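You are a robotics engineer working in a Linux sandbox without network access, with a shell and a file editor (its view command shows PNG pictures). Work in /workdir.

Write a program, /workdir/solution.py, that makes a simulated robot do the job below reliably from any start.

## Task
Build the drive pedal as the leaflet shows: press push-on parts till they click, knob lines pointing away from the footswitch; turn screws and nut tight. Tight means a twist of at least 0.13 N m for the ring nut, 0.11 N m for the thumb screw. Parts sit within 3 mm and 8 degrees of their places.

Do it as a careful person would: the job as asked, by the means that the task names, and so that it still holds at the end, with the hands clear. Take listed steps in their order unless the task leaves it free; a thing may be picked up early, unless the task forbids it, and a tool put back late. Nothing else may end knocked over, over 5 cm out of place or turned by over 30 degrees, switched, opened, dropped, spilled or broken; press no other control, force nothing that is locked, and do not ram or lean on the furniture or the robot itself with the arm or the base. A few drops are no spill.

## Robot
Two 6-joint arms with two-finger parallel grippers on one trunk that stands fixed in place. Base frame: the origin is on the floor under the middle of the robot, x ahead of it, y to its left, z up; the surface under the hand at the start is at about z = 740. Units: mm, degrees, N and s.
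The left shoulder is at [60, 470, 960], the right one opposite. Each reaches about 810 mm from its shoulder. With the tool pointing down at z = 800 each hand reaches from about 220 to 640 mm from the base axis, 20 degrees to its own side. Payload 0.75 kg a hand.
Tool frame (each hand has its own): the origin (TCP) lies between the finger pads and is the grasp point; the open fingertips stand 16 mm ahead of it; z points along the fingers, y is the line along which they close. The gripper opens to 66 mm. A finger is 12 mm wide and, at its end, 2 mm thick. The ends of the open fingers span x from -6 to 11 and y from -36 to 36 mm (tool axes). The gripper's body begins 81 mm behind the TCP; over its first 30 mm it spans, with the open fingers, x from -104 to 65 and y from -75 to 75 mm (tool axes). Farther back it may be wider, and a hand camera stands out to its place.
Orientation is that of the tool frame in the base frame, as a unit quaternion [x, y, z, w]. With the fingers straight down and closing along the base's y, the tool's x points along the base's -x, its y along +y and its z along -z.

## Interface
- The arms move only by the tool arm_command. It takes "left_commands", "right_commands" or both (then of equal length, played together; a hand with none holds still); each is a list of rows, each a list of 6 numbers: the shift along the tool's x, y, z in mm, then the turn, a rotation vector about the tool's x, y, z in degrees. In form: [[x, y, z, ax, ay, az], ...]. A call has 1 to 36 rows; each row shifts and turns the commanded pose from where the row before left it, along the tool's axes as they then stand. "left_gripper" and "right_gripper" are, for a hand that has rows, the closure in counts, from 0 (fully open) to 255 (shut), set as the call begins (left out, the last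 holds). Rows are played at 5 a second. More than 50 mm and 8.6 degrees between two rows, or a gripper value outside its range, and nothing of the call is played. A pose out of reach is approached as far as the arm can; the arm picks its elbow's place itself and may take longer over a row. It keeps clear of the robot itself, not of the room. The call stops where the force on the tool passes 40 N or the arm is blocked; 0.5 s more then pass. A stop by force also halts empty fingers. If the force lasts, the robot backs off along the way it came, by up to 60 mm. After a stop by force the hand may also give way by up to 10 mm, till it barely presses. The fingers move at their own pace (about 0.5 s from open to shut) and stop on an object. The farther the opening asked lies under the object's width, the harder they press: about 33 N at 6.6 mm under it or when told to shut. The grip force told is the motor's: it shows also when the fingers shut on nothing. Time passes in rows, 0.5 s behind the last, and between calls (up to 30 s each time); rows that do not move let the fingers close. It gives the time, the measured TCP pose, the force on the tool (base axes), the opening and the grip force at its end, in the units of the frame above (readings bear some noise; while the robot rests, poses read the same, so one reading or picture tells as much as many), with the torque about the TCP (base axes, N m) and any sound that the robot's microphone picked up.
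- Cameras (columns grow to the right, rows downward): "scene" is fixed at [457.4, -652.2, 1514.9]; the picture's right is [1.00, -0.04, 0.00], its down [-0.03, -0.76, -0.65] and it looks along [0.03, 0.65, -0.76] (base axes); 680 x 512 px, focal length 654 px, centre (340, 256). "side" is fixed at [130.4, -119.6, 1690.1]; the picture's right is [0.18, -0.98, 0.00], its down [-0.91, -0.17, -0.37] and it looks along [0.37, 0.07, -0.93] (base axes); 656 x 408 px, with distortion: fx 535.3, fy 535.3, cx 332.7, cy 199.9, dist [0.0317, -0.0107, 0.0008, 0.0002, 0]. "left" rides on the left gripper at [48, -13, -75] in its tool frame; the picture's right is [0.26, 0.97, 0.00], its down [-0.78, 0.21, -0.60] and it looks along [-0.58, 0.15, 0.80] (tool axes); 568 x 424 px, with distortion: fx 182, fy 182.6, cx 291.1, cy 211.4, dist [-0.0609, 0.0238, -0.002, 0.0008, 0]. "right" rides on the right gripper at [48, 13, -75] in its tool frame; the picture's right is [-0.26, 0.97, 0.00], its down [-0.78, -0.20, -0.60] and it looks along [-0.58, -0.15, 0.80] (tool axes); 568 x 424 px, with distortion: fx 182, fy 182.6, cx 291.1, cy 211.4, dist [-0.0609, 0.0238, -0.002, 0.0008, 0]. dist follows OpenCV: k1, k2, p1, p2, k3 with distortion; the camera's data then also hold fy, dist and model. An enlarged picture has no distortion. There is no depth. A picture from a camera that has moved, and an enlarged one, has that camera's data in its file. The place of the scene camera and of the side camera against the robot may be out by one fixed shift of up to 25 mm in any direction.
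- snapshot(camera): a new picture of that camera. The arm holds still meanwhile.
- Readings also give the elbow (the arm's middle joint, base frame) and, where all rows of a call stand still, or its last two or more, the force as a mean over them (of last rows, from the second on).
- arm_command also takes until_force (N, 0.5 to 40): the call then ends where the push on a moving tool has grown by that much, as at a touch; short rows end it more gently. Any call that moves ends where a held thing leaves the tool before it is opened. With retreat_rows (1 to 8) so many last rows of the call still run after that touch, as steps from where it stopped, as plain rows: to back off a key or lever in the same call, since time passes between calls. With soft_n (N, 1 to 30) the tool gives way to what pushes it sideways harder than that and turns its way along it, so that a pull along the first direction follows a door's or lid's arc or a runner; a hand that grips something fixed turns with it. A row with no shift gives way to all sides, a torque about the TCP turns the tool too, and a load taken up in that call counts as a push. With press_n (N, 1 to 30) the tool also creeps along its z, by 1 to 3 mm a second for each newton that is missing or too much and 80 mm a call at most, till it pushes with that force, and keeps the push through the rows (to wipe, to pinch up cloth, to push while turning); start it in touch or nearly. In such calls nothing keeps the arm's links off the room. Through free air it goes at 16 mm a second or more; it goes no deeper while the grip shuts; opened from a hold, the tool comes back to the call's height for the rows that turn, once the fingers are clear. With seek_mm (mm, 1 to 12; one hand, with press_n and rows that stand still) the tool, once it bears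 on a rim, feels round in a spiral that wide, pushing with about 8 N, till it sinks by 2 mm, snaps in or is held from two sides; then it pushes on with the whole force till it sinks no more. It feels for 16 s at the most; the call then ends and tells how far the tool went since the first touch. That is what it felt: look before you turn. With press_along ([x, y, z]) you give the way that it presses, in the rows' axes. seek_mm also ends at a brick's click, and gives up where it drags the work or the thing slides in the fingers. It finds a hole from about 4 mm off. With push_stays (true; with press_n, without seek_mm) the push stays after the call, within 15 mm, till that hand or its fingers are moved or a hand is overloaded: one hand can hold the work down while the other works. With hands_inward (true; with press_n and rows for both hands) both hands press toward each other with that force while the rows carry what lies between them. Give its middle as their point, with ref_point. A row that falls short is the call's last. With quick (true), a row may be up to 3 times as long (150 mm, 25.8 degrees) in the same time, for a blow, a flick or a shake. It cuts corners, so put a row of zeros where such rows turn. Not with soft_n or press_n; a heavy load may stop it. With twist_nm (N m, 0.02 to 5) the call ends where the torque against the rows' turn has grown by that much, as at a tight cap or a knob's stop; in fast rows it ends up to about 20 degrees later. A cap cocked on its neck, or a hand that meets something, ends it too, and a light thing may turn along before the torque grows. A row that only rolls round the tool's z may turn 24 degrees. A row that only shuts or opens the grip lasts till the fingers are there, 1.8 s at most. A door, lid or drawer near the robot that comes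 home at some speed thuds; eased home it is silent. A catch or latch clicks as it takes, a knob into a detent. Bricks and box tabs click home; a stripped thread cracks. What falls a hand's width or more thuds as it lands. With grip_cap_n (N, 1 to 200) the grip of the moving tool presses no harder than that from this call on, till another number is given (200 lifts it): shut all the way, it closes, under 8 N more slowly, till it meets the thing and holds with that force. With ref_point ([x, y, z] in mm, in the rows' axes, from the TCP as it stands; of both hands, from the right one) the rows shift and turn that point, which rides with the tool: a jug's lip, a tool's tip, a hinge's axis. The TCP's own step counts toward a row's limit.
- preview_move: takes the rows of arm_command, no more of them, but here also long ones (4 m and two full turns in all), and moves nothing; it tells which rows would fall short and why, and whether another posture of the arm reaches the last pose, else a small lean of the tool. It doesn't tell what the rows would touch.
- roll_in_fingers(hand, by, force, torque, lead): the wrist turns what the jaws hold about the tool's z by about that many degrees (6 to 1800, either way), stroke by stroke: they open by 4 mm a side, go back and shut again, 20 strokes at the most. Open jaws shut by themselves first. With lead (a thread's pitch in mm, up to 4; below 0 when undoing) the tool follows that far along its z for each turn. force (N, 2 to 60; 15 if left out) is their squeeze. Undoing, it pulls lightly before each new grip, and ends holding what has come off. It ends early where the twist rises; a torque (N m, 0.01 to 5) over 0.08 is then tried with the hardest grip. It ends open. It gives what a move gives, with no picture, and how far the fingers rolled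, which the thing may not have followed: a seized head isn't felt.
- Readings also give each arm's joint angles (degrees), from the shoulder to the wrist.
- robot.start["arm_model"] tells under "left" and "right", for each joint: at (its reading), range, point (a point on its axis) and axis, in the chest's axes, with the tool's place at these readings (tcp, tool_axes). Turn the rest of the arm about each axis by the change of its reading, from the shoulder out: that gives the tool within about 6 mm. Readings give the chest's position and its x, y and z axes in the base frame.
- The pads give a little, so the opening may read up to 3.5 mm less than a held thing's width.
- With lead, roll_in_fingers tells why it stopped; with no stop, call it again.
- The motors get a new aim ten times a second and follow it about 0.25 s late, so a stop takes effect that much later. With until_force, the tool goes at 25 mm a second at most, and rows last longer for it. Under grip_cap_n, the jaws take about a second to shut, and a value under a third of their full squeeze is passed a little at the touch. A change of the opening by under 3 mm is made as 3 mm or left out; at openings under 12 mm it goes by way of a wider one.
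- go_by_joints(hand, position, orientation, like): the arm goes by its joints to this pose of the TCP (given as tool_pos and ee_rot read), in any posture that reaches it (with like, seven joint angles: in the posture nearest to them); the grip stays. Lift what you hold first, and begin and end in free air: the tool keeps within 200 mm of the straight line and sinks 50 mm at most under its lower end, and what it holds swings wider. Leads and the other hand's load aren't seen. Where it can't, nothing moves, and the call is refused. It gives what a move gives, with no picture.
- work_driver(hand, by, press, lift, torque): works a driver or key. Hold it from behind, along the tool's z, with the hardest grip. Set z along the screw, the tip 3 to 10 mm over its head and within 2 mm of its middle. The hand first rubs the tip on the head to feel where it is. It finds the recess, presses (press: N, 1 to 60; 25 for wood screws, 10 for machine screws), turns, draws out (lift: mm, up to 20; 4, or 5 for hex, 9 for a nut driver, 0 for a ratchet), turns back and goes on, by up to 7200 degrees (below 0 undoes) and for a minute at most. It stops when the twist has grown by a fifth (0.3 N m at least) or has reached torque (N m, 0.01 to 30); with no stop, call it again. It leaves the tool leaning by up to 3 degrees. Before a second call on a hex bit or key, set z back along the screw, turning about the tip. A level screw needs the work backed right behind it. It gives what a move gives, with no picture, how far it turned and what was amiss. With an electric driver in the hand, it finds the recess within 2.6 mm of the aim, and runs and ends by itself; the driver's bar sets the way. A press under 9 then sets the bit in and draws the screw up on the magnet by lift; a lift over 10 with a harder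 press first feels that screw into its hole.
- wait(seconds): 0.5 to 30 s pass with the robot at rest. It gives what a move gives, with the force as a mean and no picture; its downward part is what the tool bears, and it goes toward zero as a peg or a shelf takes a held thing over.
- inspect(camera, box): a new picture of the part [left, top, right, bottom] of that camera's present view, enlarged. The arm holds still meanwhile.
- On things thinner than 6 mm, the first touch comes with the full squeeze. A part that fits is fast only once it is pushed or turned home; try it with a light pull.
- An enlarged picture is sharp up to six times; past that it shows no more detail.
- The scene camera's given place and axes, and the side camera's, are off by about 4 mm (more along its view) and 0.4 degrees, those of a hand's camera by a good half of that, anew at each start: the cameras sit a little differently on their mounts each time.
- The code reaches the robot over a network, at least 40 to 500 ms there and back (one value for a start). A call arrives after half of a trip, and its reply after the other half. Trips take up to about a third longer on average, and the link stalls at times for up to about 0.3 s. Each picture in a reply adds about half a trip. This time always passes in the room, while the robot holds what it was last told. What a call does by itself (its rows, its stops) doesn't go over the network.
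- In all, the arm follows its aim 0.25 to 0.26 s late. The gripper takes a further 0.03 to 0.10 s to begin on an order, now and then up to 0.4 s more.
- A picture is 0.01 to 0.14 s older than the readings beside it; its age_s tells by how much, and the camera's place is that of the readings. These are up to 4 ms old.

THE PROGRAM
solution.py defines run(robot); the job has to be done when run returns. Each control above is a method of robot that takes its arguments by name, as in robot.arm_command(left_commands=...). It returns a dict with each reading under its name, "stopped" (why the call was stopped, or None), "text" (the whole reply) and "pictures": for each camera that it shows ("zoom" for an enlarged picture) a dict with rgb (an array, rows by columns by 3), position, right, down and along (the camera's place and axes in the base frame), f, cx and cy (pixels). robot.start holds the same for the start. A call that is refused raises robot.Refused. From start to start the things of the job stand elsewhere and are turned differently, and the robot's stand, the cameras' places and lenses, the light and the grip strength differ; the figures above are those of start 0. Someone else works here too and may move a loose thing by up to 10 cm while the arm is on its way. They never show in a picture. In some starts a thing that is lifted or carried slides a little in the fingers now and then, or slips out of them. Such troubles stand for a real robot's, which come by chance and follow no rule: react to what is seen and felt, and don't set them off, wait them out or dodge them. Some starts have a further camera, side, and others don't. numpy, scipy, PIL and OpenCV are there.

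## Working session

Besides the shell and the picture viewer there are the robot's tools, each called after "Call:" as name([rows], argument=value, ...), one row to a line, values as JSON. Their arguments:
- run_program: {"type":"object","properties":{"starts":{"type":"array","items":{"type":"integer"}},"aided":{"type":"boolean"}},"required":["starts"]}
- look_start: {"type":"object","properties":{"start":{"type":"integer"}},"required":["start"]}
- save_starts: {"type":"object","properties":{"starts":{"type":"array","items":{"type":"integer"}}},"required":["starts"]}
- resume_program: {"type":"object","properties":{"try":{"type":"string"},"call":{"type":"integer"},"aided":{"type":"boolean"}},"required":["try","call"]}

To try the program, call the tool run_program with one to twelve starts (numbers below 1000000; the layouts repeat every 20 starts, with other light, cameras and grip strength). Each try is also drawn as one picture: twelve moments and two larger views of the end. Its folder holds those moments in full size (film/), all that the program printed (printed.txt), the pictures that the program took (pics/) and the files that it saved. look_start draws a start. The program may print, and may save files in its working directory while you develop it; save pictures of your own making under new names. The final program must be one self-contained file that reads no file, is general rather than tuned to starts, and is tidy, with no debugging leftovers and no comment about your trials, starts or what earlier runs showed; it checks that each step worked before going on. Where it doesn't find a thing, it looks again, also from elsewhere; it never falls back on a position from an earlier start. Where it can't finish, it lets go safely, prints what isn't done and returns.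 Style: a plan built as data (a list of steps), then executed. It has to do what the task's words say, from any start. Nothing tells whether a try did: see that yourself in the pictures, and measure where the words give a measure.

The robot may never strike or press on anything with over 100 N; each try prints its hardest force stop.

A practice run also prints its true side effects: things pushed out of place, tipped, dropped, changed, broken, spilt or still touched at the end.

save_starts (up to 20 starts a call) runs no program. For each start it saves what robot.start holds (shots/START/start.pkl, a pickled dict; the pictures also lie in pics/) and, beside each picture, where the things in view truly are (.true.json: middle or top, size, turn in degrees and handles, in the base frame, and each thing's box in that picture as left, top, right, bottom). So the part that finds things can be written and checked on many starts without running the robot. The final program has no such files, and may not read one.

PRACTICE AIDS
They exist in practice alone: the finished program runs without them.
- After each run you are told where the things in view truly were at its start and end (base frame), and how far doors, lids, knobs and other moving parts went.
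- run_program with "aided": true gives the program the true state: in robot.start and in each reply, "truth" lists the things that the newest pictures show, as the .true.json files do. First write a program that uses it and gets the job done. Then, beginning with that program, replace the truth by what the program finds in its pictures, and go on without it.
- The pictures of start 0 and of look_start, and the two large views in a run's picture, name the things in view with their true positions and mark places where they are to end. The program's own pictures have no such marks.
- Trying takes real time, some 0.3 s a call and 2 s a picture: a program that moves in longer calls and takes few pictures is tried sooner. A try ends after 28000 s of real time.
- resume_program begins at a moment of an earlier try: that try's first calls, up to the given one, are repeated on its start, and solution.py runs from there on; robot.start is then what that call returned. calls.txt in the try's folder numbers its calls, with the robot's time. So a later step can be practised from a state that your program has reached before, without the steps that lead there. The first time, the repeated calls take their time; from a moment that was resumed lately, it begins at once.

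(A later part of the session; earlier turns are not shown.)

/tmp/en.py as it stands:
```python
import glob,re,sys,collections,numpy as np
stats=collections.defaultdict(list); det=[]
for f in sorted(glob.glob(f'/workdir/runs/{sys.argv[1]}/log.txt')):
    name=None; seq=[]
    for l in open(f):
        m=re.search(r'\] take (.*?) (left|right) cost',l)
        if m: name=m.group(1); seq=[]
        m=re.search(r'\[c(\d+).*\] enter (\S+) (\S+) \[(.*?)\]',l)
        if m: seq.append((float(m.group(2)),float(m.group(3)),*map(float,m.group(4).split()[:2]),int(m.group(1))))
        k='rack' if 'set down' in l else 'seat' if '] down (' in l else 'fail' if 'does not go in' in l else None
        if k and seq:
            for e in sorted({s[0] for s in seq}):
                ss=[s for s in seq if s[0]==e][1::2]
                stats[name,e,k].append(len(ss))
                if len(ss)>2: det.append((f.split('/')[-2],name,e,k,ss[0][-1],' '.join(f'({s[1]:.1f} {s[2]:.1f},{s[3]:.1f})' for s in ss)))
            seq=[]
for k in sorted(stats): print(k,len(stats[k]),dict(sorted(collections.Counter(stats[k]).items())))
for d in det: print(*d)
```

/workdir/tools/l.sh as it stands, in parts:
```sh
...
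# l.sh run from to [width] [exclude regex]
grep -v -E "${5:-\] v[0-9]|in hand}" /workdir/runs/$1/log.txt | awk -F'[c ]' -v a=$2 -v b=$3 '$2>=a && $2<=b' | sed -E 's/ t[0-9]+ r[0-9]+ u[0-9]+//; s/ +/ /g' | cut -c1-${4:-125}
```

Call:
run_program(starts=[104,105,107,108,109,110,111,113,115,116,117,118])

```text
start 104: the program ran to its end; ended at 3587 s after 1706 calls; force stops 0; side effects: none; picture: runs/051_start104/film.png
truly, at the start (base frame, mm): block battery middle [444.0, 213.0, 757.0], turned -38.0 degrees; circuit board middle [559.0, 121.0, 780.0], turned -96.0 degrees; pedal shell middle [530.0, 40.0, 766.0], turned -90.0 degrees; nylon washer middle [545.0, -150.0, 758.0], turned -90.0 degrees; transistor middle [571.0, -129.0, 754.0], turned -9.0 degrees; transistor middle [529.0, -136.0, 754.0], turned -28.0 degrees; transistor middle [656.0, -139.0, 745.0], turned -147.0 degrees; blue capacitor middle [572.0, -255.0, 754.0], turned 33.0 degrees; yellow capacitor middle [583.0, -305.0, 754.0], turned 24.0 degrees; red lamp middle [642.0, -310.0, 753.0], turned -115.0 degrees; ring nut middle [545.0, -205.0, 761.0], turned -90.0 degrees; footswitch cap middle [364.0, -198.0, 746.0], turned 9.0 degrees; pointer knob middle [434.0, -221.0, 757.0], turned 138.0 degrees; pointer knob middle [473.0, -334.0, 757.0], turned -176.0 degrees; pointer knob middle [500.0, -280.0, 757.0], turned 125.0 degrees; thumb screw middle [582.0, -170.0, 757.0], turned 172.0 degrees
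truly, at the end (base frame, mm): block battery middle [465.0, -62.0, 764.0], turned -90.0 degrees; circuit board middle [543.0, -62.0, 787.0], turned -90.0 degrees; pedal shell middle [528.0, -62.0, 773.0], turned -90.0 degrees; nylon washer middle [494.0, -62.0, 791.0], turned 176.0 degrees; transistor middle [542.0, -44.0, 774.0], turned -166.0 degrees; transistor middle [541.0, -80.0, 774.0], turned 59.0 degrees; transistor middle [542.0, -62.0, 774.0], turned -61.0 degrees; blue capacitor middle [517.0, -44.0, 775.0], turned 104.0 degrees; yellow capacitor middle [516.0, -80.0, 775.0], turned -71.0 degrees; red lamp middle [517.0, -62.0, 779.0], turned -136.0 degrees; ring nut middle [494.0, -62.0, 797.0], turned 149.0 degrees; footswitch cap middle [494.0, -62.0, 810.0], turned -36.0 degrees; pointer knob middle [569.0, -62.0, 800.0], turned -93.0 degrees; pointer knob middle [590.0, -77.0, 800.0], turned -91.0 degrees; pointer knob middle [590.0, -48.0, 800.0], turned -91.0 degrees; thumb screw middle [438.0, -61.0, 761.0], turned 55.0 degrees
built; troubles 1

start 105: the program ran to its end; ended at 3890 s after 1869 calls; force stops 0; side effects: none; picture: runs/051_start105/film.png
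truly, at the start (base frame, mm): block battery middle [416.0, 215.0, 757.0], turned -109.0 degrees; circuit board middle [530.0, 126.0, 781.0], turned -90.0 degrees; pedal shell middle [530.0, 40.0, 766.0], turned -90.0 degrees; nylon washer middle [545.0, -150.0, 758.0], turned -90.0 degrees; transistor middle [587.0, -117.0, 753.0], turned 159.0 degrees; transistor middle [637.0, -242.0, 753.0], turned 166.0 degrees; transistor middle [574.0, -253.0, 753.0], turned -160.0 degrees; blue capacitor middle [640.0, -276.0, 754.0], turned 101.0 degrees; yellow capacitor middle [569.0, -288.0, 754.0], turned 150.0 degrees; red lamp middle [641.0, -326.0, 753.0], turned 32.0 degrees; ring nut middle [545.0, -205.0, 761.0], turned -90.0 degrees; footswitch cap middle [445.0, -223.0, 755.0], turned 122.0 degrees; pointer knob middle [359.0, -88.0, 748.0], turned -179.0 degrees; pointer knob middle [378.0, -295.0, 748.0], turned 140.0 degrees; pointer knob middle [496.0, -285.0, 757.0], turned -128.0 degrees; thumb screw middle [679.0, -256.0, 748.0], turned -13.0 degrees
truly, at the end (base frame, mm): block battery middle [468.0, -56.0, 764.0], turned -91.0 degrees; circuit board middle [545.0, -57.0, 787.0], turned -91.0 degrees; pedal shell middle [531.0, -56.0, 773.0], turned -91.0 degrees; nylon washer middle [497.0, -56.0, 791.0], turned 60.0 degrees; transistor middle [544.0, -39.0, 774.0], turned 119.0 degrees; transistor middle [544.0, -75.0, 774.0], turned -74.0 degrees; transistor middle [544.0, -57.0, 774.0], turned -155.0 degrees; blue capacitor middle [519.0, -39.0, 775.0], turned -150.0 degrees; yellow capacitor middle [519.0, -75.0, 775.0], turned -120.0 degrees; red lamp middle [519.0, -57.0, 779.0], turned -101.0 degrees; ring nut middle [496.0, -57.0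, 797.0], turned -164.0 degrees; footswitch cap middle [496.0, -57.0, 810.0], turned -119.0 degrees; pointer knob middle [571.0, -57.0, 800.0], turned -90.0 degrees; pointer knob middle [592.0, -72.0, 800.0], turned -93.0 degrees; pointer knob middle [592.0, -43.0, 800.0], turned -91.0 degrees; thumb screw middle [440.0, -56.0, 761.0], turned 37.0 degrees
built; troubles 2

start 107: the program ran to its end; ended at 4216 s after 2063 calls; force stops 0; side effects: none; picture: runs/051_start107/film.png
truly, at the start (base frame, mm): block battery middle [434.0, 211.0, 757.0], turned -36.0 degrees; circuit board middle [562.0, 152.0, 779.0], turned 96.0 degrees; pedal shell middle [530.0, 40.0, 766.0], turned -90.0 degrees; nylon washer middle [545.0, -150.0, 758.0], turned -90.0 degrees; transistor middle [654.0, -213.0, 745.0], turned 45.0 degrees; transistor middle [587.0, -260.0, 753.0], turned -93.0 degrees; transistor middle [527.0, -270.0, 753.0], turned 4.0 degrees; blue capacitor middle [660.0, -104.0, 745.0], turned -90.0 degrees; yellow capacitor middle [615.0, -282.0, 766.0], turned -90.0 degrees; red lamp middle [595.0, -329.0, 753.0], turned -16.0 degrees; ring nut middle [545.0, -205.0, 761.0], turned -90.0 degrees; footswitch cap middle [462.0, -197.0, 755.0], turned 76.0 degrees; pointer knob middle [341.0, -133.0, 748.0], turned 51.0 degrees; pointer knob middle [349.0, -305.0, 748.0], turned 175.0 degrees; pointer knob middle [388.0, -315.0, 748.0], turned 9.0 degrees; thumb screw middle [576.0, -207.0, 757.0], turned 87.0 degrees
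truly, at the end (base frame, mm): block battery middle [464.0, -61.0, 764.0], turned -91.0 degrees; circuit board middle [542.0, -62.0, 787.0], turned -91.0 degrees; pedal shell middle [527.0, -61.0, 773.0], turned -91.0 degrees; nylon washer middle [492.0, -60.0, 791.0], turned 130.0 degrees; transistor middle [541.0, -44.0, 774.0], turned -136.0 degrees; transistor middle [540.0, -80.0, 774.0], turned -120.0 degrees; transistor middle [540.0, -62.0, 774.0], turned -31.0 degrees; blue capacitor middle [516.0, -43.0, 775.0], turned 149.0 degrees; yellow capacitor middle [515.0, -79.0, 775.0], turned -135.0 degrees; red lamp middle [515.0, -61.0, 779.0], turned -44.0 degrees; ring nut middle [492.0, -61.0, 797.0], turned -46.0 degrees; footswitch cap middle [493.0, -61.0, 810.0], turned 19.0 degrees; pointer knob middle [589.0, -48.0, 800.0], turned -91.0 degrees; pointer knob middle [567.0, -62.0, 800.0], turned -91.0 degrees; pointer knob middle [588.0, -77.0, 800.0], turned -95.0 degrees; thumb screw middle [617.0, -62.0, 761.0], turned -103.0 degrees
built; troubles 1

start 108: the program ran to its end; ended at 4107 s after 1983 calls; force stops 1, the hardest at 46 N; side effects: none; picture: runs/051_start108/film.png
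truly, at the start (base frame, mm): block battery middle [396.0, 172.0, 753.0], turned 139.0 degrees; circuit board middle [530.0, 126.0, 781.0], turned -90.0 degrees; pedal shell middle [530.0, 40.0, 766.0], turned -90.0 degrees; nylon washer middle [545.0, -150.0, 758.0], turned -90.0 degrees; transistor middle [534.0, -136.0, 753.0], turned 86.0 degrees; transistor middle [578.0, -145.0, 753.0], turned 116.0 degrees; transistor middle [641.0, -267.0, 753.0], turned 55.0 degrees; blue capacitor middle [664.0, -139.0, 745.0], turned -2.0 degrees; yellow capacitor middle [659.0, -298.0, 745.0], turned 2.0 degrees; red lamp middle [585.0, -314.0, 753.0], turned -130.0 degrees; ring nut middle [545.0, -205.0, 761.0], turned -90.0 degrees; footswitch cap middle [409.0, -193.0, 751.0], turned 82.0 degrees; pointer knob middle [323.0, -199.0, 748.0], turned 147.0 degrees; pointer knob middle [428.0, -333.0, 757.0], turned -51.0 degrees; pointer knob middle [367.0, -247.0, 748.0], turned 136.0 degrees; thumb screw middle [664.0, -219.0, 748.0], turned 32.0 degrees
truly, at the end (base frame, mm): block battery middle [468.0, -64.0, 765.0], turned -91.0 degrees; circuit board middle [546.0, -64.0, 788.0], turned -91.0 degrees; pedal shell middle [531.0, -64.0, 774.0], turned -90.0 degrees; nylon washer middle [496.0, -64.0, 792.0], turned 131.0 degrees; transistor middle [545.0, -64.0, 775.0], turned 10.0 degrees; transistor middle [544.0, -82.0, 775.0], turned -63.0 degrees; transistor middle [545.0, -46.0, 775.0], turned -164.0 degrees; blue capacitor middle [520.0, -46.0, 776.0], turned -31.0 degrees; yellow capacitor middle [519.0, -82.0, 776.0], turned 78.0 degrees; red lamp middle [520.0, -64.0, 781.0], turned -138.0 degrees; ring nut middle [496.0, -64.0, 798.0], turned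 144.0 degrees; footswitch cap middle [496.0, -64.0, 811.0], turned -166.0 degrees; pointer knob middle [592.0, -79.0, 802.0], turned -92.0 degrees; pointer knob middle [592.0, -50.0, 802.0], turned -89.0 degrees; pointer knob middle [571.0, -64.0, 802.0], turned -91.0 degrees; thumb screw middle [441.0, -63.0, 761.0], turned -103.0 degrees
built; troubles 2

start 109: the program ran to its end; ended at 3763 s after 1847 calls; force stops 0; side effects: none; picture: runs/051_start109/film.png
truly, at the start (base frame, mm): block battery middle [399.0, 159.0, 754.0], turned 140.0 degrees; circuit board middle [569.0, 149.0, 781.0], turned 69.0 degrees; pedal shell middle [530.0, 40.0, 766.0], turned -90.0 degrees; nylon washer middle [545.0, -150.0, 758.0], turned -90.0 degrees; transistor middle [569.0, -153.0, 753.0], turned 119.0 degrees; transistor middle [664.0, -153.0, 744.0], turned -119.0 degrees; transistor middle [580.0, -274.0, 753.0], turned 99.0 degrees; blue capacitor middle [638.0, -130.0, 754.0], turned -81.0 degrees; yellow capacitor middle [615.0, -282.0, 766.0], turned -90.0 degrees; red lamp middle [586.0, -322.0, 753.0], turned -157.0 degrees; ring nut middle [545.0, -205.0, 761.0], turned -90.0 degrees; footswitch cap middle [326.0, -136.0, 746.0], turned 168.0 degrees; pointer knob middle [377.0, -117.0, 748.0], turned -57.0 degrees; pointer knob middle [420.0, -337.0, 757.0], turned -168.0 degrees; pointer knob middle [512.0, -394.0, 748.0], turned -64.0 degrees; thumb screw middle [693.0, -248.0, 748.0], turned 172.0 degrees
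truly, at the end (base frame, mm): block battery middle [468.0, -61.0, 764.0], turned -89.0 degrees; circuit board middle [546.0, -61.0, 787.0], turned -90.0 degrees; pedal shell middle [532.0, -62.0, 773.0], turned -90.0 degrees; nylon washer middle [497.0, -61.0, 791.0], turned 160.0 degrees; transistor middle [545.0, -43.0, 774.0], turned -103.0 degrees; transistor middle [545.0, -79.0, 774.0], turned -149.0 degrees; transistor middle [545.0, -61.0, 774.0], turned -17.0 degrees; blue capacitor middle [520.0, -43.0, 775.0], turned 180.0 degrees; yellow capacitor middle [520.0, -79.0, 775.0], turned -74.0 degrees; red lamp middle [520.0, -61.0, 779.0], turned 3.0 degrees; ring nut middle [497.0, -61.0, 797.0], turned -118.0 degrees; footswitch cap middle [497.0, -61.0, 810.0], turned 147.0 degrees; pointer knob middle [572.0, -61.0, 800.0], turned -92.0 degrees; pointer knob middle [593.0, -76.0, 800.0], turned -91.0 degrees; pointer knob middle [593.0, -47.0, 800.0], turned -92.0 degrees; thumb screw middle [621.0, -61.0, 761.0], turned 106.0 degrees
built; troubles 2

start 110: the program ran to its end; ended at 4525 s after 1854 calls; force stops 1, the hardest at 41 N; side effects: none; picture: runs/051_start110/film.png
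truly, at the start (base frame, mm): block battery middle [421.0, 126.0, 757.0], turned 122.0 degrees; circuit board middle [530.0, 76.0, 781.0], turned -90.0 degrees; pedal shell middle [530.0, -10.0, 766.0], turned -90.0 degrees; nylon washer middle [545.0, -200.0, 758.0], turned -90.0 degrees; transistor middle [526.0, -197.0, 753.0], turned 168.0 degrees; transistor middle [627.0, 39.0, 753.0], turned -166.0 degrees; transistor middle [709.0, -318.0, 745.0], turned -94.0 degrees; blue capacitor middle [658.0, -96.0, 745.0], turned -75.0 degrees; yellow capacitor middle [579.0, -369.0, 754.0], turned -118.0 degrees; red lamp middle [615.0, -370.0, 770.0], turned -90.0 degrees; ring nut middle [545.0, -255.0, 761.0], turned -90.0 degrees; footswitch cap middle [432.0, -246.0, 755.0], turned -139.0 degrees; pointer knob middle [338.0, -187.0, 748.0], turned -159.0 degrees; pointer knob middle [494.0, -438.0, 748.0], turned 30.0 degrees; pointer knob middle [439.0, -320.0, 757.0], turned 140.0 degrees; thumb screw middle [576.0, -313.0, 757.0], turned 110.0 degrees
truly, at the end (base frame, mm): block battery middle [466.0, -112.0, 764.0], turned -91.0 degrees; circuit board middle [543.0, -112.0, 787.0], turned -91.0 degrees; pedal shell middle [529.0, -112.0, 773.0], turned -91.0 degrees; nylon washer middle [494.0, -112.0, 791.0], turned 32.0 degrees; transistor middle [542.0, -112.0, 774.0], turned -99.0 degrees; transistor middle [542.0, -94.0, 774.0], turned -133.0 degrees; transistor middle [542.0, -130.0, 774.0], turned -15.0 degrees; blue capacitor middle [517.0, -94.0, 775.0], turned 74.0 degrees; yellow capacitor middle [517.0, -130.0, 775.0], turned -31.0 degrees; red lamp middle [517.0, -112.0, 779.0], turned 120.0 degrees; ring nut middle [494.0, -112.0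, 797.0], turned -50.0 degrees; footswitch cap middle [494.0, -112.0, 810.0], turned 7.0 degrees; pointer knob middle [569.0, -113.0, 800.0], turned -93.0 degrees; pointer knob middle [590.0, -127.0, 800.0], turned -89.0 degrees; pointer knob middle [590.0, -98.0, 800.0], turned -92.0 degrees; thumb screw middle [618.0, -113.0, 761.0], turned 168.0 degrees
built; troubles 3

start 111: the program ran to its end; ended at 3776 s after 1836 calls; force stops 0; side effects: none; picture: runs/051_start111/film.png
truly, at the start (base frame, mm): block battery middle [424.0, 192.0, 757.0], turned -92.0 degrees; circuit board middle [530.0, 126.0, 781.0], turned -90.0 degrees; pedal shell middle [530.0, 40.0, 766.0], turned -90.0 degrees; nylon washer middle [545.0, -150.0, 758.0], turned -90.0 degrees; transistor middle [591.0, -276.0, 753.0], turned 6.0 degrees; transistor middle [655.0, -147.0, 745.0], turned -173.0 degrees; transistor middle [589.0, -119.0, 753.0], turned 60.0 degrees; blue capacitor middle [683.0, -261.0, 745.0], turned 72.0 degrees; yellow capacitor middle [615.0, -282.0, 766.0], turned -90.0 degrees; red lamp middle [615.0, -320.0, 770.0], turned -90.0 degrees; ring nut middle [545.0, -205.0, 761.0], turned -90.0 degrees; footswitch cap middle [425.0, -163.0, 755.0], turned -66.0 degrees; pointer knob middle [396.0, -121.0, 749.0], turned 89.0 degrees; pointer knob middle [434.0, -308.0, 757.0], turned -122.0 degrees; pointer knob middle [438.0, -416.0, 748.0], turned 148.0 degrees; thumb screw middle [675.0, -214.0, 748.0], turned -140.0 degrees
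truly, at the end (base frame, mm): block battery middle [463.0, -61.0, 764.0], turned -90.0 degrees; circuit board middle [541.0, -62.0, 787.0], turned -91.0 degrees; pedal shell middle [526.0, -62.0, 773.0], turned -91.0 degrees; nylon washer middle [492.0, -61.0, 791.0], turned -5.0 degrees; transistor middle [540.0, -80.0, 774.0], turned -1.0 degrees; transistor middle [540.0, -62.0, 774.0], turned -91.0 degrees; transistor middle [540.0, -44.0, 774.0], turned 34.0 degrees; blue capacitor middle [515.0, -43.0, 775.0], turned 177.0 degrees; yellow capacitor middle [515.0, -79.0, 775.0], turned 90.0 degrees; red lamp middle [515.0, -61.0, 779.0], turned -124.0 degrees; ring nut middle [492.0, -61.0, 797.0], turned -54.0 degrees; footswitch cap middle [492.0, -61.0, 810.0], turned -97.0 degrees; pointer knob middle [567.0, -62.0, 800.0], turned -91.0 degrees; pointer knob middle [588.0, -48.0, 800.0], turned -92.0 degrees; pointer knob middle [588.0, -77.0, 800.0], turned -90.0 degrees; thumb screw middle [616.0, -62.0, 761.0], turned 121.0 degrees
built; troubles 3

start 113: the program ran to its end; ended at 3928 s after 1886 calls; force stops 0; side effects: none; picture: runs/051_start113/film.png
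truly, at the start (base frame, mm): block battery middle [405.0, 161.0, 755.0], turned -140.0 degrees; circuit board middle [518.0, 159.0, 779.0], turned 81.0 degrees; pedal shell middle [530.0, 40.0, 766.0], turned -90.0 degrees; nylon washer middle [545.0, -150.0, 758.0], turned -90.0 degrees; transistor middle [540.0, -173.0, 753.0], turned -6.0 degrees; transistor middle [575.0, -279.0, 753.0], turned -26.0 degrees; transistor middle [692.0, -245.0, 745.0], turned 47.0 degrees; blue capacitor middle [597.0, -174.0, 754.0], turned -2.0 degrees; yellow capacitor middle [653.0, -338.0, 745.0], turned 165.0 degrees; red lamp middle [615.0, -320.0, 770.0], turned -90.0 degrees; ring nut middle [545.0, -205.0, 761.0], turned -90.0 degrees; footswitch cap middle [339.0, -108.0, 746.0], turned -18.0 degrees; pointer knob middle [448.0, -144.0, 757.0], turned 68.0 degrees; pointer knob middle [448.0, -258.0, 757.0], turned -139.0 degrees; pointer knob middle [394.0, -317.0, 749.0], turned -89.0 degrees; thumb screw middle [646.0, -189.0, 757.0], turned -134.0 degrees
truly, at the end (base frame, mm): block battery middle [466.0, -60.0, 764.0], turned -91.0 degrees; circuit board middle [543.0, -61.0, 787.0], turned -91.0 degrees; pedal shell middle [529.0, -61.0, 773.0], turned -91.0 degrees; nylon washer middle [495.0, -60.0, 791.0], turned 144.0 degrees; transistor middle [542.0, -43.0, 774.0], turned -155.0 degrees; transistor middle [542.0, -61.0, 774.0], turned -29.0 degrees; transistor middle [542.0, -79.0, 774.0], turned -47.0 degrees; blue capacitor middle [517.0, -42.0, 775.0], turned 119.0 degrees; yellow capacitor middle [517.0, -78.0, 775.0], turned -104.0 degrees; red lamp middle [517.0, -60.0, 779.0], turned -165.0 degrees; ring nut middle [494.0, -60.0, 797.0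], turned -17.0 degrees; footswitch cap middle [494.0, -60.0, 810.0], turned 42.0 degrees; pointer knob middle [590.0, -76.0, 800.0], turned -91.0 degrees; pointer knob middle [590.0, -47.0, 800.0], turned -92.0 degrees; pointer knob middle [569.0, -61.0, 800.0], turned -81.0 degrees; thumb screw middle [438.0, -59.0, 761.0], turned 34.0 degrees
The knob at (26, 0) is on, but its line points amiss.
built; troubles 0

start 115: the program ran to its end; ended at 3955 s after 1797 calls; force stops 0; side effects: none; picture: runs/051_start115/film.png
truly, at the start (base frame, mm): block battery middle [358.0, 32.0, 748.0], turned -13.0 degrees; circuit board middle [547.0, 108.0, 779.0], turned 69.0 degrees; pedal shell middle [530.0, -10.0, 766.0], turned -90.0 degrees; nylon washer middle [545.0, -200.0, 758.0], turned -90.0 degrees; transistor middle [696.0, -297.0, 745.0], turned 104.0 degrees; transistor middle [567.0, -323.0, 753.0], turned -108.0 degrees; transistor middle [578.0, -59.0, 753.0], turned -140.0 degrees; blue capacitor middle [643.0, -231.0, 754.0], turned -86.0 degrees; yellow capacitor middle [615.0, -332.0, 766.0], turned -90.0 degrees; red lamp middle [520.0, -349.0, 753.0], turned -28.0 degrees; ring nut middle [545.0, -255.0, 761.0], turned -90.0 degrees; footswitch cap middle [443.0, -238.0, 755.0], turned 65.0 degrees; pointer knob middle [505.0, -225.0, 757.0], turned 71.0 degrees; pointer knob middle [506.0, -379.0, 757.0], turned 97.0 degrees; pointer knob middle [426.0, -351.0, 757.0], turned -21.0 degrees; thumb screw middle [571.0, -184.0, 757.0], turned -45.0 degrees
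truly, at the end (base frame, mm): block battery middle [465.0, -112.0, 764.0], turned -91.0 degrees; circuit board middle [542.0, -113.0, 787.0], turned -91.0 degrees; pedal shell middle [528.0, -112.0, 773.0], turned -91.0 degrees; nylon washer middle [493.0, -112.0, 791.0], turned 72.0 degrees; transistor middle [541.0, -95.0, 774.0], turned 119.0 degrees; transistor middle [541.0, -113.0, 774.0], turned -123.0 degrees; transistor middle [541.0, -131.0, 774.0], turned -166.0 degrees; blue capacitor middle [516.0, -95.0, 775.0], turned -135.0 degrees; yellow capacitor middle [516.0, -131.0, 775.0], turned 75.0 degrees; red lamp middle [516.0, -113.0, 779.0], turned -14.0 degrees; ring nut middle [493.0, -113.0, 797.0], turned 93.0 degrees; footswitch cap middle [493.0, -113.0, 810.0], turned 20.0 degrees; pointer knob middle [568.0, -113.0, 800.0], turned -90.0 degrees; pointer knob middle [589.0, -128.0, 800.0], turned -92.0 degrees; pointer knob middle [589.0, -99.0, 800.0], turned -93.0 degrees; thumb screw middle [617.0, -114.0, 761.0], turned -134.0 degrees
built; troubles 2

start 116: the program ran to its end; ended at 4257 s after 1887 calls; force stops 2, the hardest at 40 N; side effects: none; picture: runs/051_start116/film.png
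truly, at the start (base frame, mm): block battery middle [348.0, 26.0, 748.0], turned 109.0 degrees; circuit board middle [530.0, 126.0, 781.0], turned -90.0 degrees; pedal shell middle [530.0, 40.0, 766.0], turned -90.0 degrees; nylon washer middle [545.0, -150.0, 758.0], turned -90.0 degrees; transistor middle [572.0, -220.0, 754.0], turned 162.0 degrees; transistor middle [658.0, -192.0, 745.0], turned 56.0 degrees; transistor middle [656.0, -265.0, 745.0], turned -163.0 degrees; blue capacitor middle [568.0, -172.0, 754.0], turned 158.0 degrees; yellow capacitor middle [615.0, -282.0, 766.0], turned -90.0 degrees; red lamp middle [520.0, -295.0, 753.0], turned -87.0 degrees; ring nut middle [545.0, -205.0, 761.0], turned -90.0 degrees; footswitch cap middle [361.0, -185.0, 746.0], turned 50.0 degrees; pointer knob middle [431.0, -190.0, 757.0], turned -173.0 degrees; pointer knob middle [355.0, -348.0, 748.0], turned -130.0 degrees; pointer knob middle [505.0, -242.0, 757.0], turned -161.0 degrees; thumb screw middle [525.0, -159.0, 757.0], turned 85.0 degrees
truly, at the end (base frame, mm): block battery middle [466.0, -63.0, 764.0], turned -90.0 degrees; circuit board middle [544.0, -64.0, 787.0], turned -90.0 degrees; pedal shell middle [529.0, -63.0, 773.0], turned -90.0 degrees; nylon washer middle [495.0, -64.0, 791.0], turned 172.0 degrees; transistor middle [543.0, -46.0, 774.0], turned -160.0 degrees; transistor middle [543.0, -82.0, 774.0], turned -106.0 degrees; transistor middle [543.0, -64.0, 774.0], turned -31.0 degrees; blue capacitor middle [518.0, -46.0, 775.0], turned 70.0 degrees; yellow capacitor middle [518.0, -82.0, 775.0], turned 75.0 degrees; red lamp middle [518.0, -64.0, 779.0], turned 109.0 degrees; ring nut middle [495.0, -64.0, 797.0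], turned 178.0 degrees; footswitch cap middle [495.0, -64.0, 810.0], turned 156.0 degrees; pointer knob middle [591.0, -50.0, 800.0], turned -91.0 degrees; pointer knob middle [591.0, -79.0, 800.0], turned -91.0 degrees; pointer knob middle [570.0, -64.0, 800.0], turned -90.0 degrees; thumb screw middle [619.0, -64.0, 761.0], turned -13.0 degrees
built; troubles 3

start 117: the program ran to its end; ended at 1447 s after 610 calls; force stops 1, the hardest at 40 N; side effects: none; picture: runs/051_start117/film.png
truly, at the start (base frame, mm): block battery middle [395.0, 177.0, 753.0], turned 3.0 degrees; circuit board middle [571.0, 141.0, 781.0], turned 70.0 degrees; pedal shell middle [563.0, 25.0, 766.0], turned -93.0 degrees; nylon washer middle [545.0, -150.0, 758.0], turned -90.0 degrees; transistor middle [571.0, -234.0, 753.0], turned -141.0 degrees; transistor middle [574.0, -125.0, 753.0], turned 104.0 degrees; transistor middle [588.0, -210.0, 753.0], turned 101.0 degrees; blue capacitor middle [517.0, -273.0, 754.0], turned -159.0 degrees; yellow capacitor middle [565.0, -288.0, 754.0], turned 145.0 degrees; red lamp middle [615.0, -320.0, 770.0], turned -90.0 degrees; ring nut middle [545.0, -205.0, 761.0], turned -90.0 degrees; footswitch cap middle [418.0, -166.0, 755.0], turned 94.0 degrees; pointer knob middle [369.0, -223.0, 748.0], turned 0.0 degrees; pointer knob middle [463.0, -289.0, 757.0], turned -105.0 degrees; pointer knob middle [405.0, -327.0, 748.0], turned -115.0 degrees; thumb screw middle [639.0, -130.0, 757.0], turned -101.0 degrees
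truly, at the end (base frame, mm): block battery middle [313.0, -174.0, 764.0], turned -88.0 degrees; circuit board middle [392.0, -170.0, 786.0], turned -88.0 degrees; pedal shell middle [408.0, -85.0, 766.0], turned -91.0 degrees; nylon washer middle [394.0, -261.0, 758.0], turned -88.0 degrees; transistor middle [390.0, -152.0, 773.0], turned 72.0 degrees; transistor middle [422.0, -233.0, 754.0], turned 105.0 degrees; transistor middle [391.0, -170.0, 773.0], turned 173.0 degrees; blue capacitor middle [376.0, -383.0, 754.0], turned 23.0 degrees; yellow capacitor middle [422.0, -397.0, 754.0], turned 149.0 degrees; red lamp middle [470.0, -429.0, 770.0], turned -88.0 degrees; ring nut middle [396.0, -316.0, 761.0], turned -88.0 degrees; footswitch cap middle [308.0, -346.0, 755.0], turned 28.0 degrees; pointer knob middle [306.0, -267.0, 757.0], turned -90.0 degrees; pointer knob middle [319.0, -403.0, 757.0], turned -102.0 degrees; pointer knob middle [344.0, -304.0, 757.0], turned -88.0 degrees; thumb screw middle [488.0, -238.0, 757.0], turned -89.0 degrees
GAVE UP 6 the fingers met something

start 118: the program ran to its end; ended at 3776 s after 1763 calls; force stops 0; side effects: none; picture: runs/051_start118/film.png
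truly, at the start (base frame, mm): block battery middle [347.0, 38.0, 748.0], turned -77.0 degrees; circuit board middle [569.0, 138.0, 781.0], turned -75.0 degrees; pedal shell middle [530.0, 40.0, 766.0], turned -90.0 degrees; nylon washer middle [545.0, -150.0, 758.0], turned -90.0 degrees; transistor middle [587.0, -198.0, 753.0], turned -3.0 degrees; transistor middle [663.0, -99.0, 744.0], turned -30.0 degrees; transistor middle [591.0, -124.0, 753.0], turned -6.0 degrees; blue capacitor middle [528.0, -130.0, 754.0], turned 13.0 degrees; yellow capacitor middle [696.0, -282.0, 745.0], turned -18.0 degrees; red lamp middle [591.0, -329.0, 753.0], turned -13.0 degrees; ring nut middle [545.0, -205.0, 761.0], turned -90.0 degrees; footswitch cap middle [501.0, -213.0, 755.0], turned 107.0 degrees; pointer knob middle [448.0, -181.0, 757.0], turned -178.0 degrees; pointer knob middle [314.0, -246.0, 748.0], turned -83.0 degrees; pointer knob middle [499.0, -261.0, 757.0], turned 25.0 degrees; thumb screw middle [665.0, -215.0, 748.0], turned -5.0 degrees
truly, at the end (base frame, mm): block battery middle [467.0, -62.0, 764.0], turned -91.0 degrees; circuit board middle [546.0, -63.0, 787.0], turned -91.0 degrees; pedal shell middle [531.0, -63.0, 773.0], turned -91.0 degrees; nylon washer middle [497.0, -62.0, 791.0], turned 102.0 degrees; transistor middle [544.0, -81.0, 774.0], turned -120.0 degrees; transistor middle [544.0, -63.0, 774.0], turned -1.0 degrees; transistor middle [545.0, -45.0, 774.0], turned -161.0 degrees; blue capacitor middle [520.0, -44.0, 775.0], turned 60.0 degrees; yellow capacitor middle [519.0, -80.0, 775.0], turned 103.0 degrees; red lamp middle [519.0, -62.0, 779.0], turned -16.0 degrees; ring nut middle [496.0, -62.0, 797.0], turned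 -13.0 degrees; footswitch cap middle [496.0, -62.0, 810.0], turned -177.0 degrees; pointer knob middle [593.0, -49.0, 800.0], turned -87.0 degrees; pointer knob middle [571.0, -63.0, 800.0], turned -93.0 degrees; pointer knob middle [592.0, -78.0, 800.0], turned -90.0 degrees; thumb screw middle [440.0, -62.0, 761.0], turned 109.0 degrees
built; troubles 4
```

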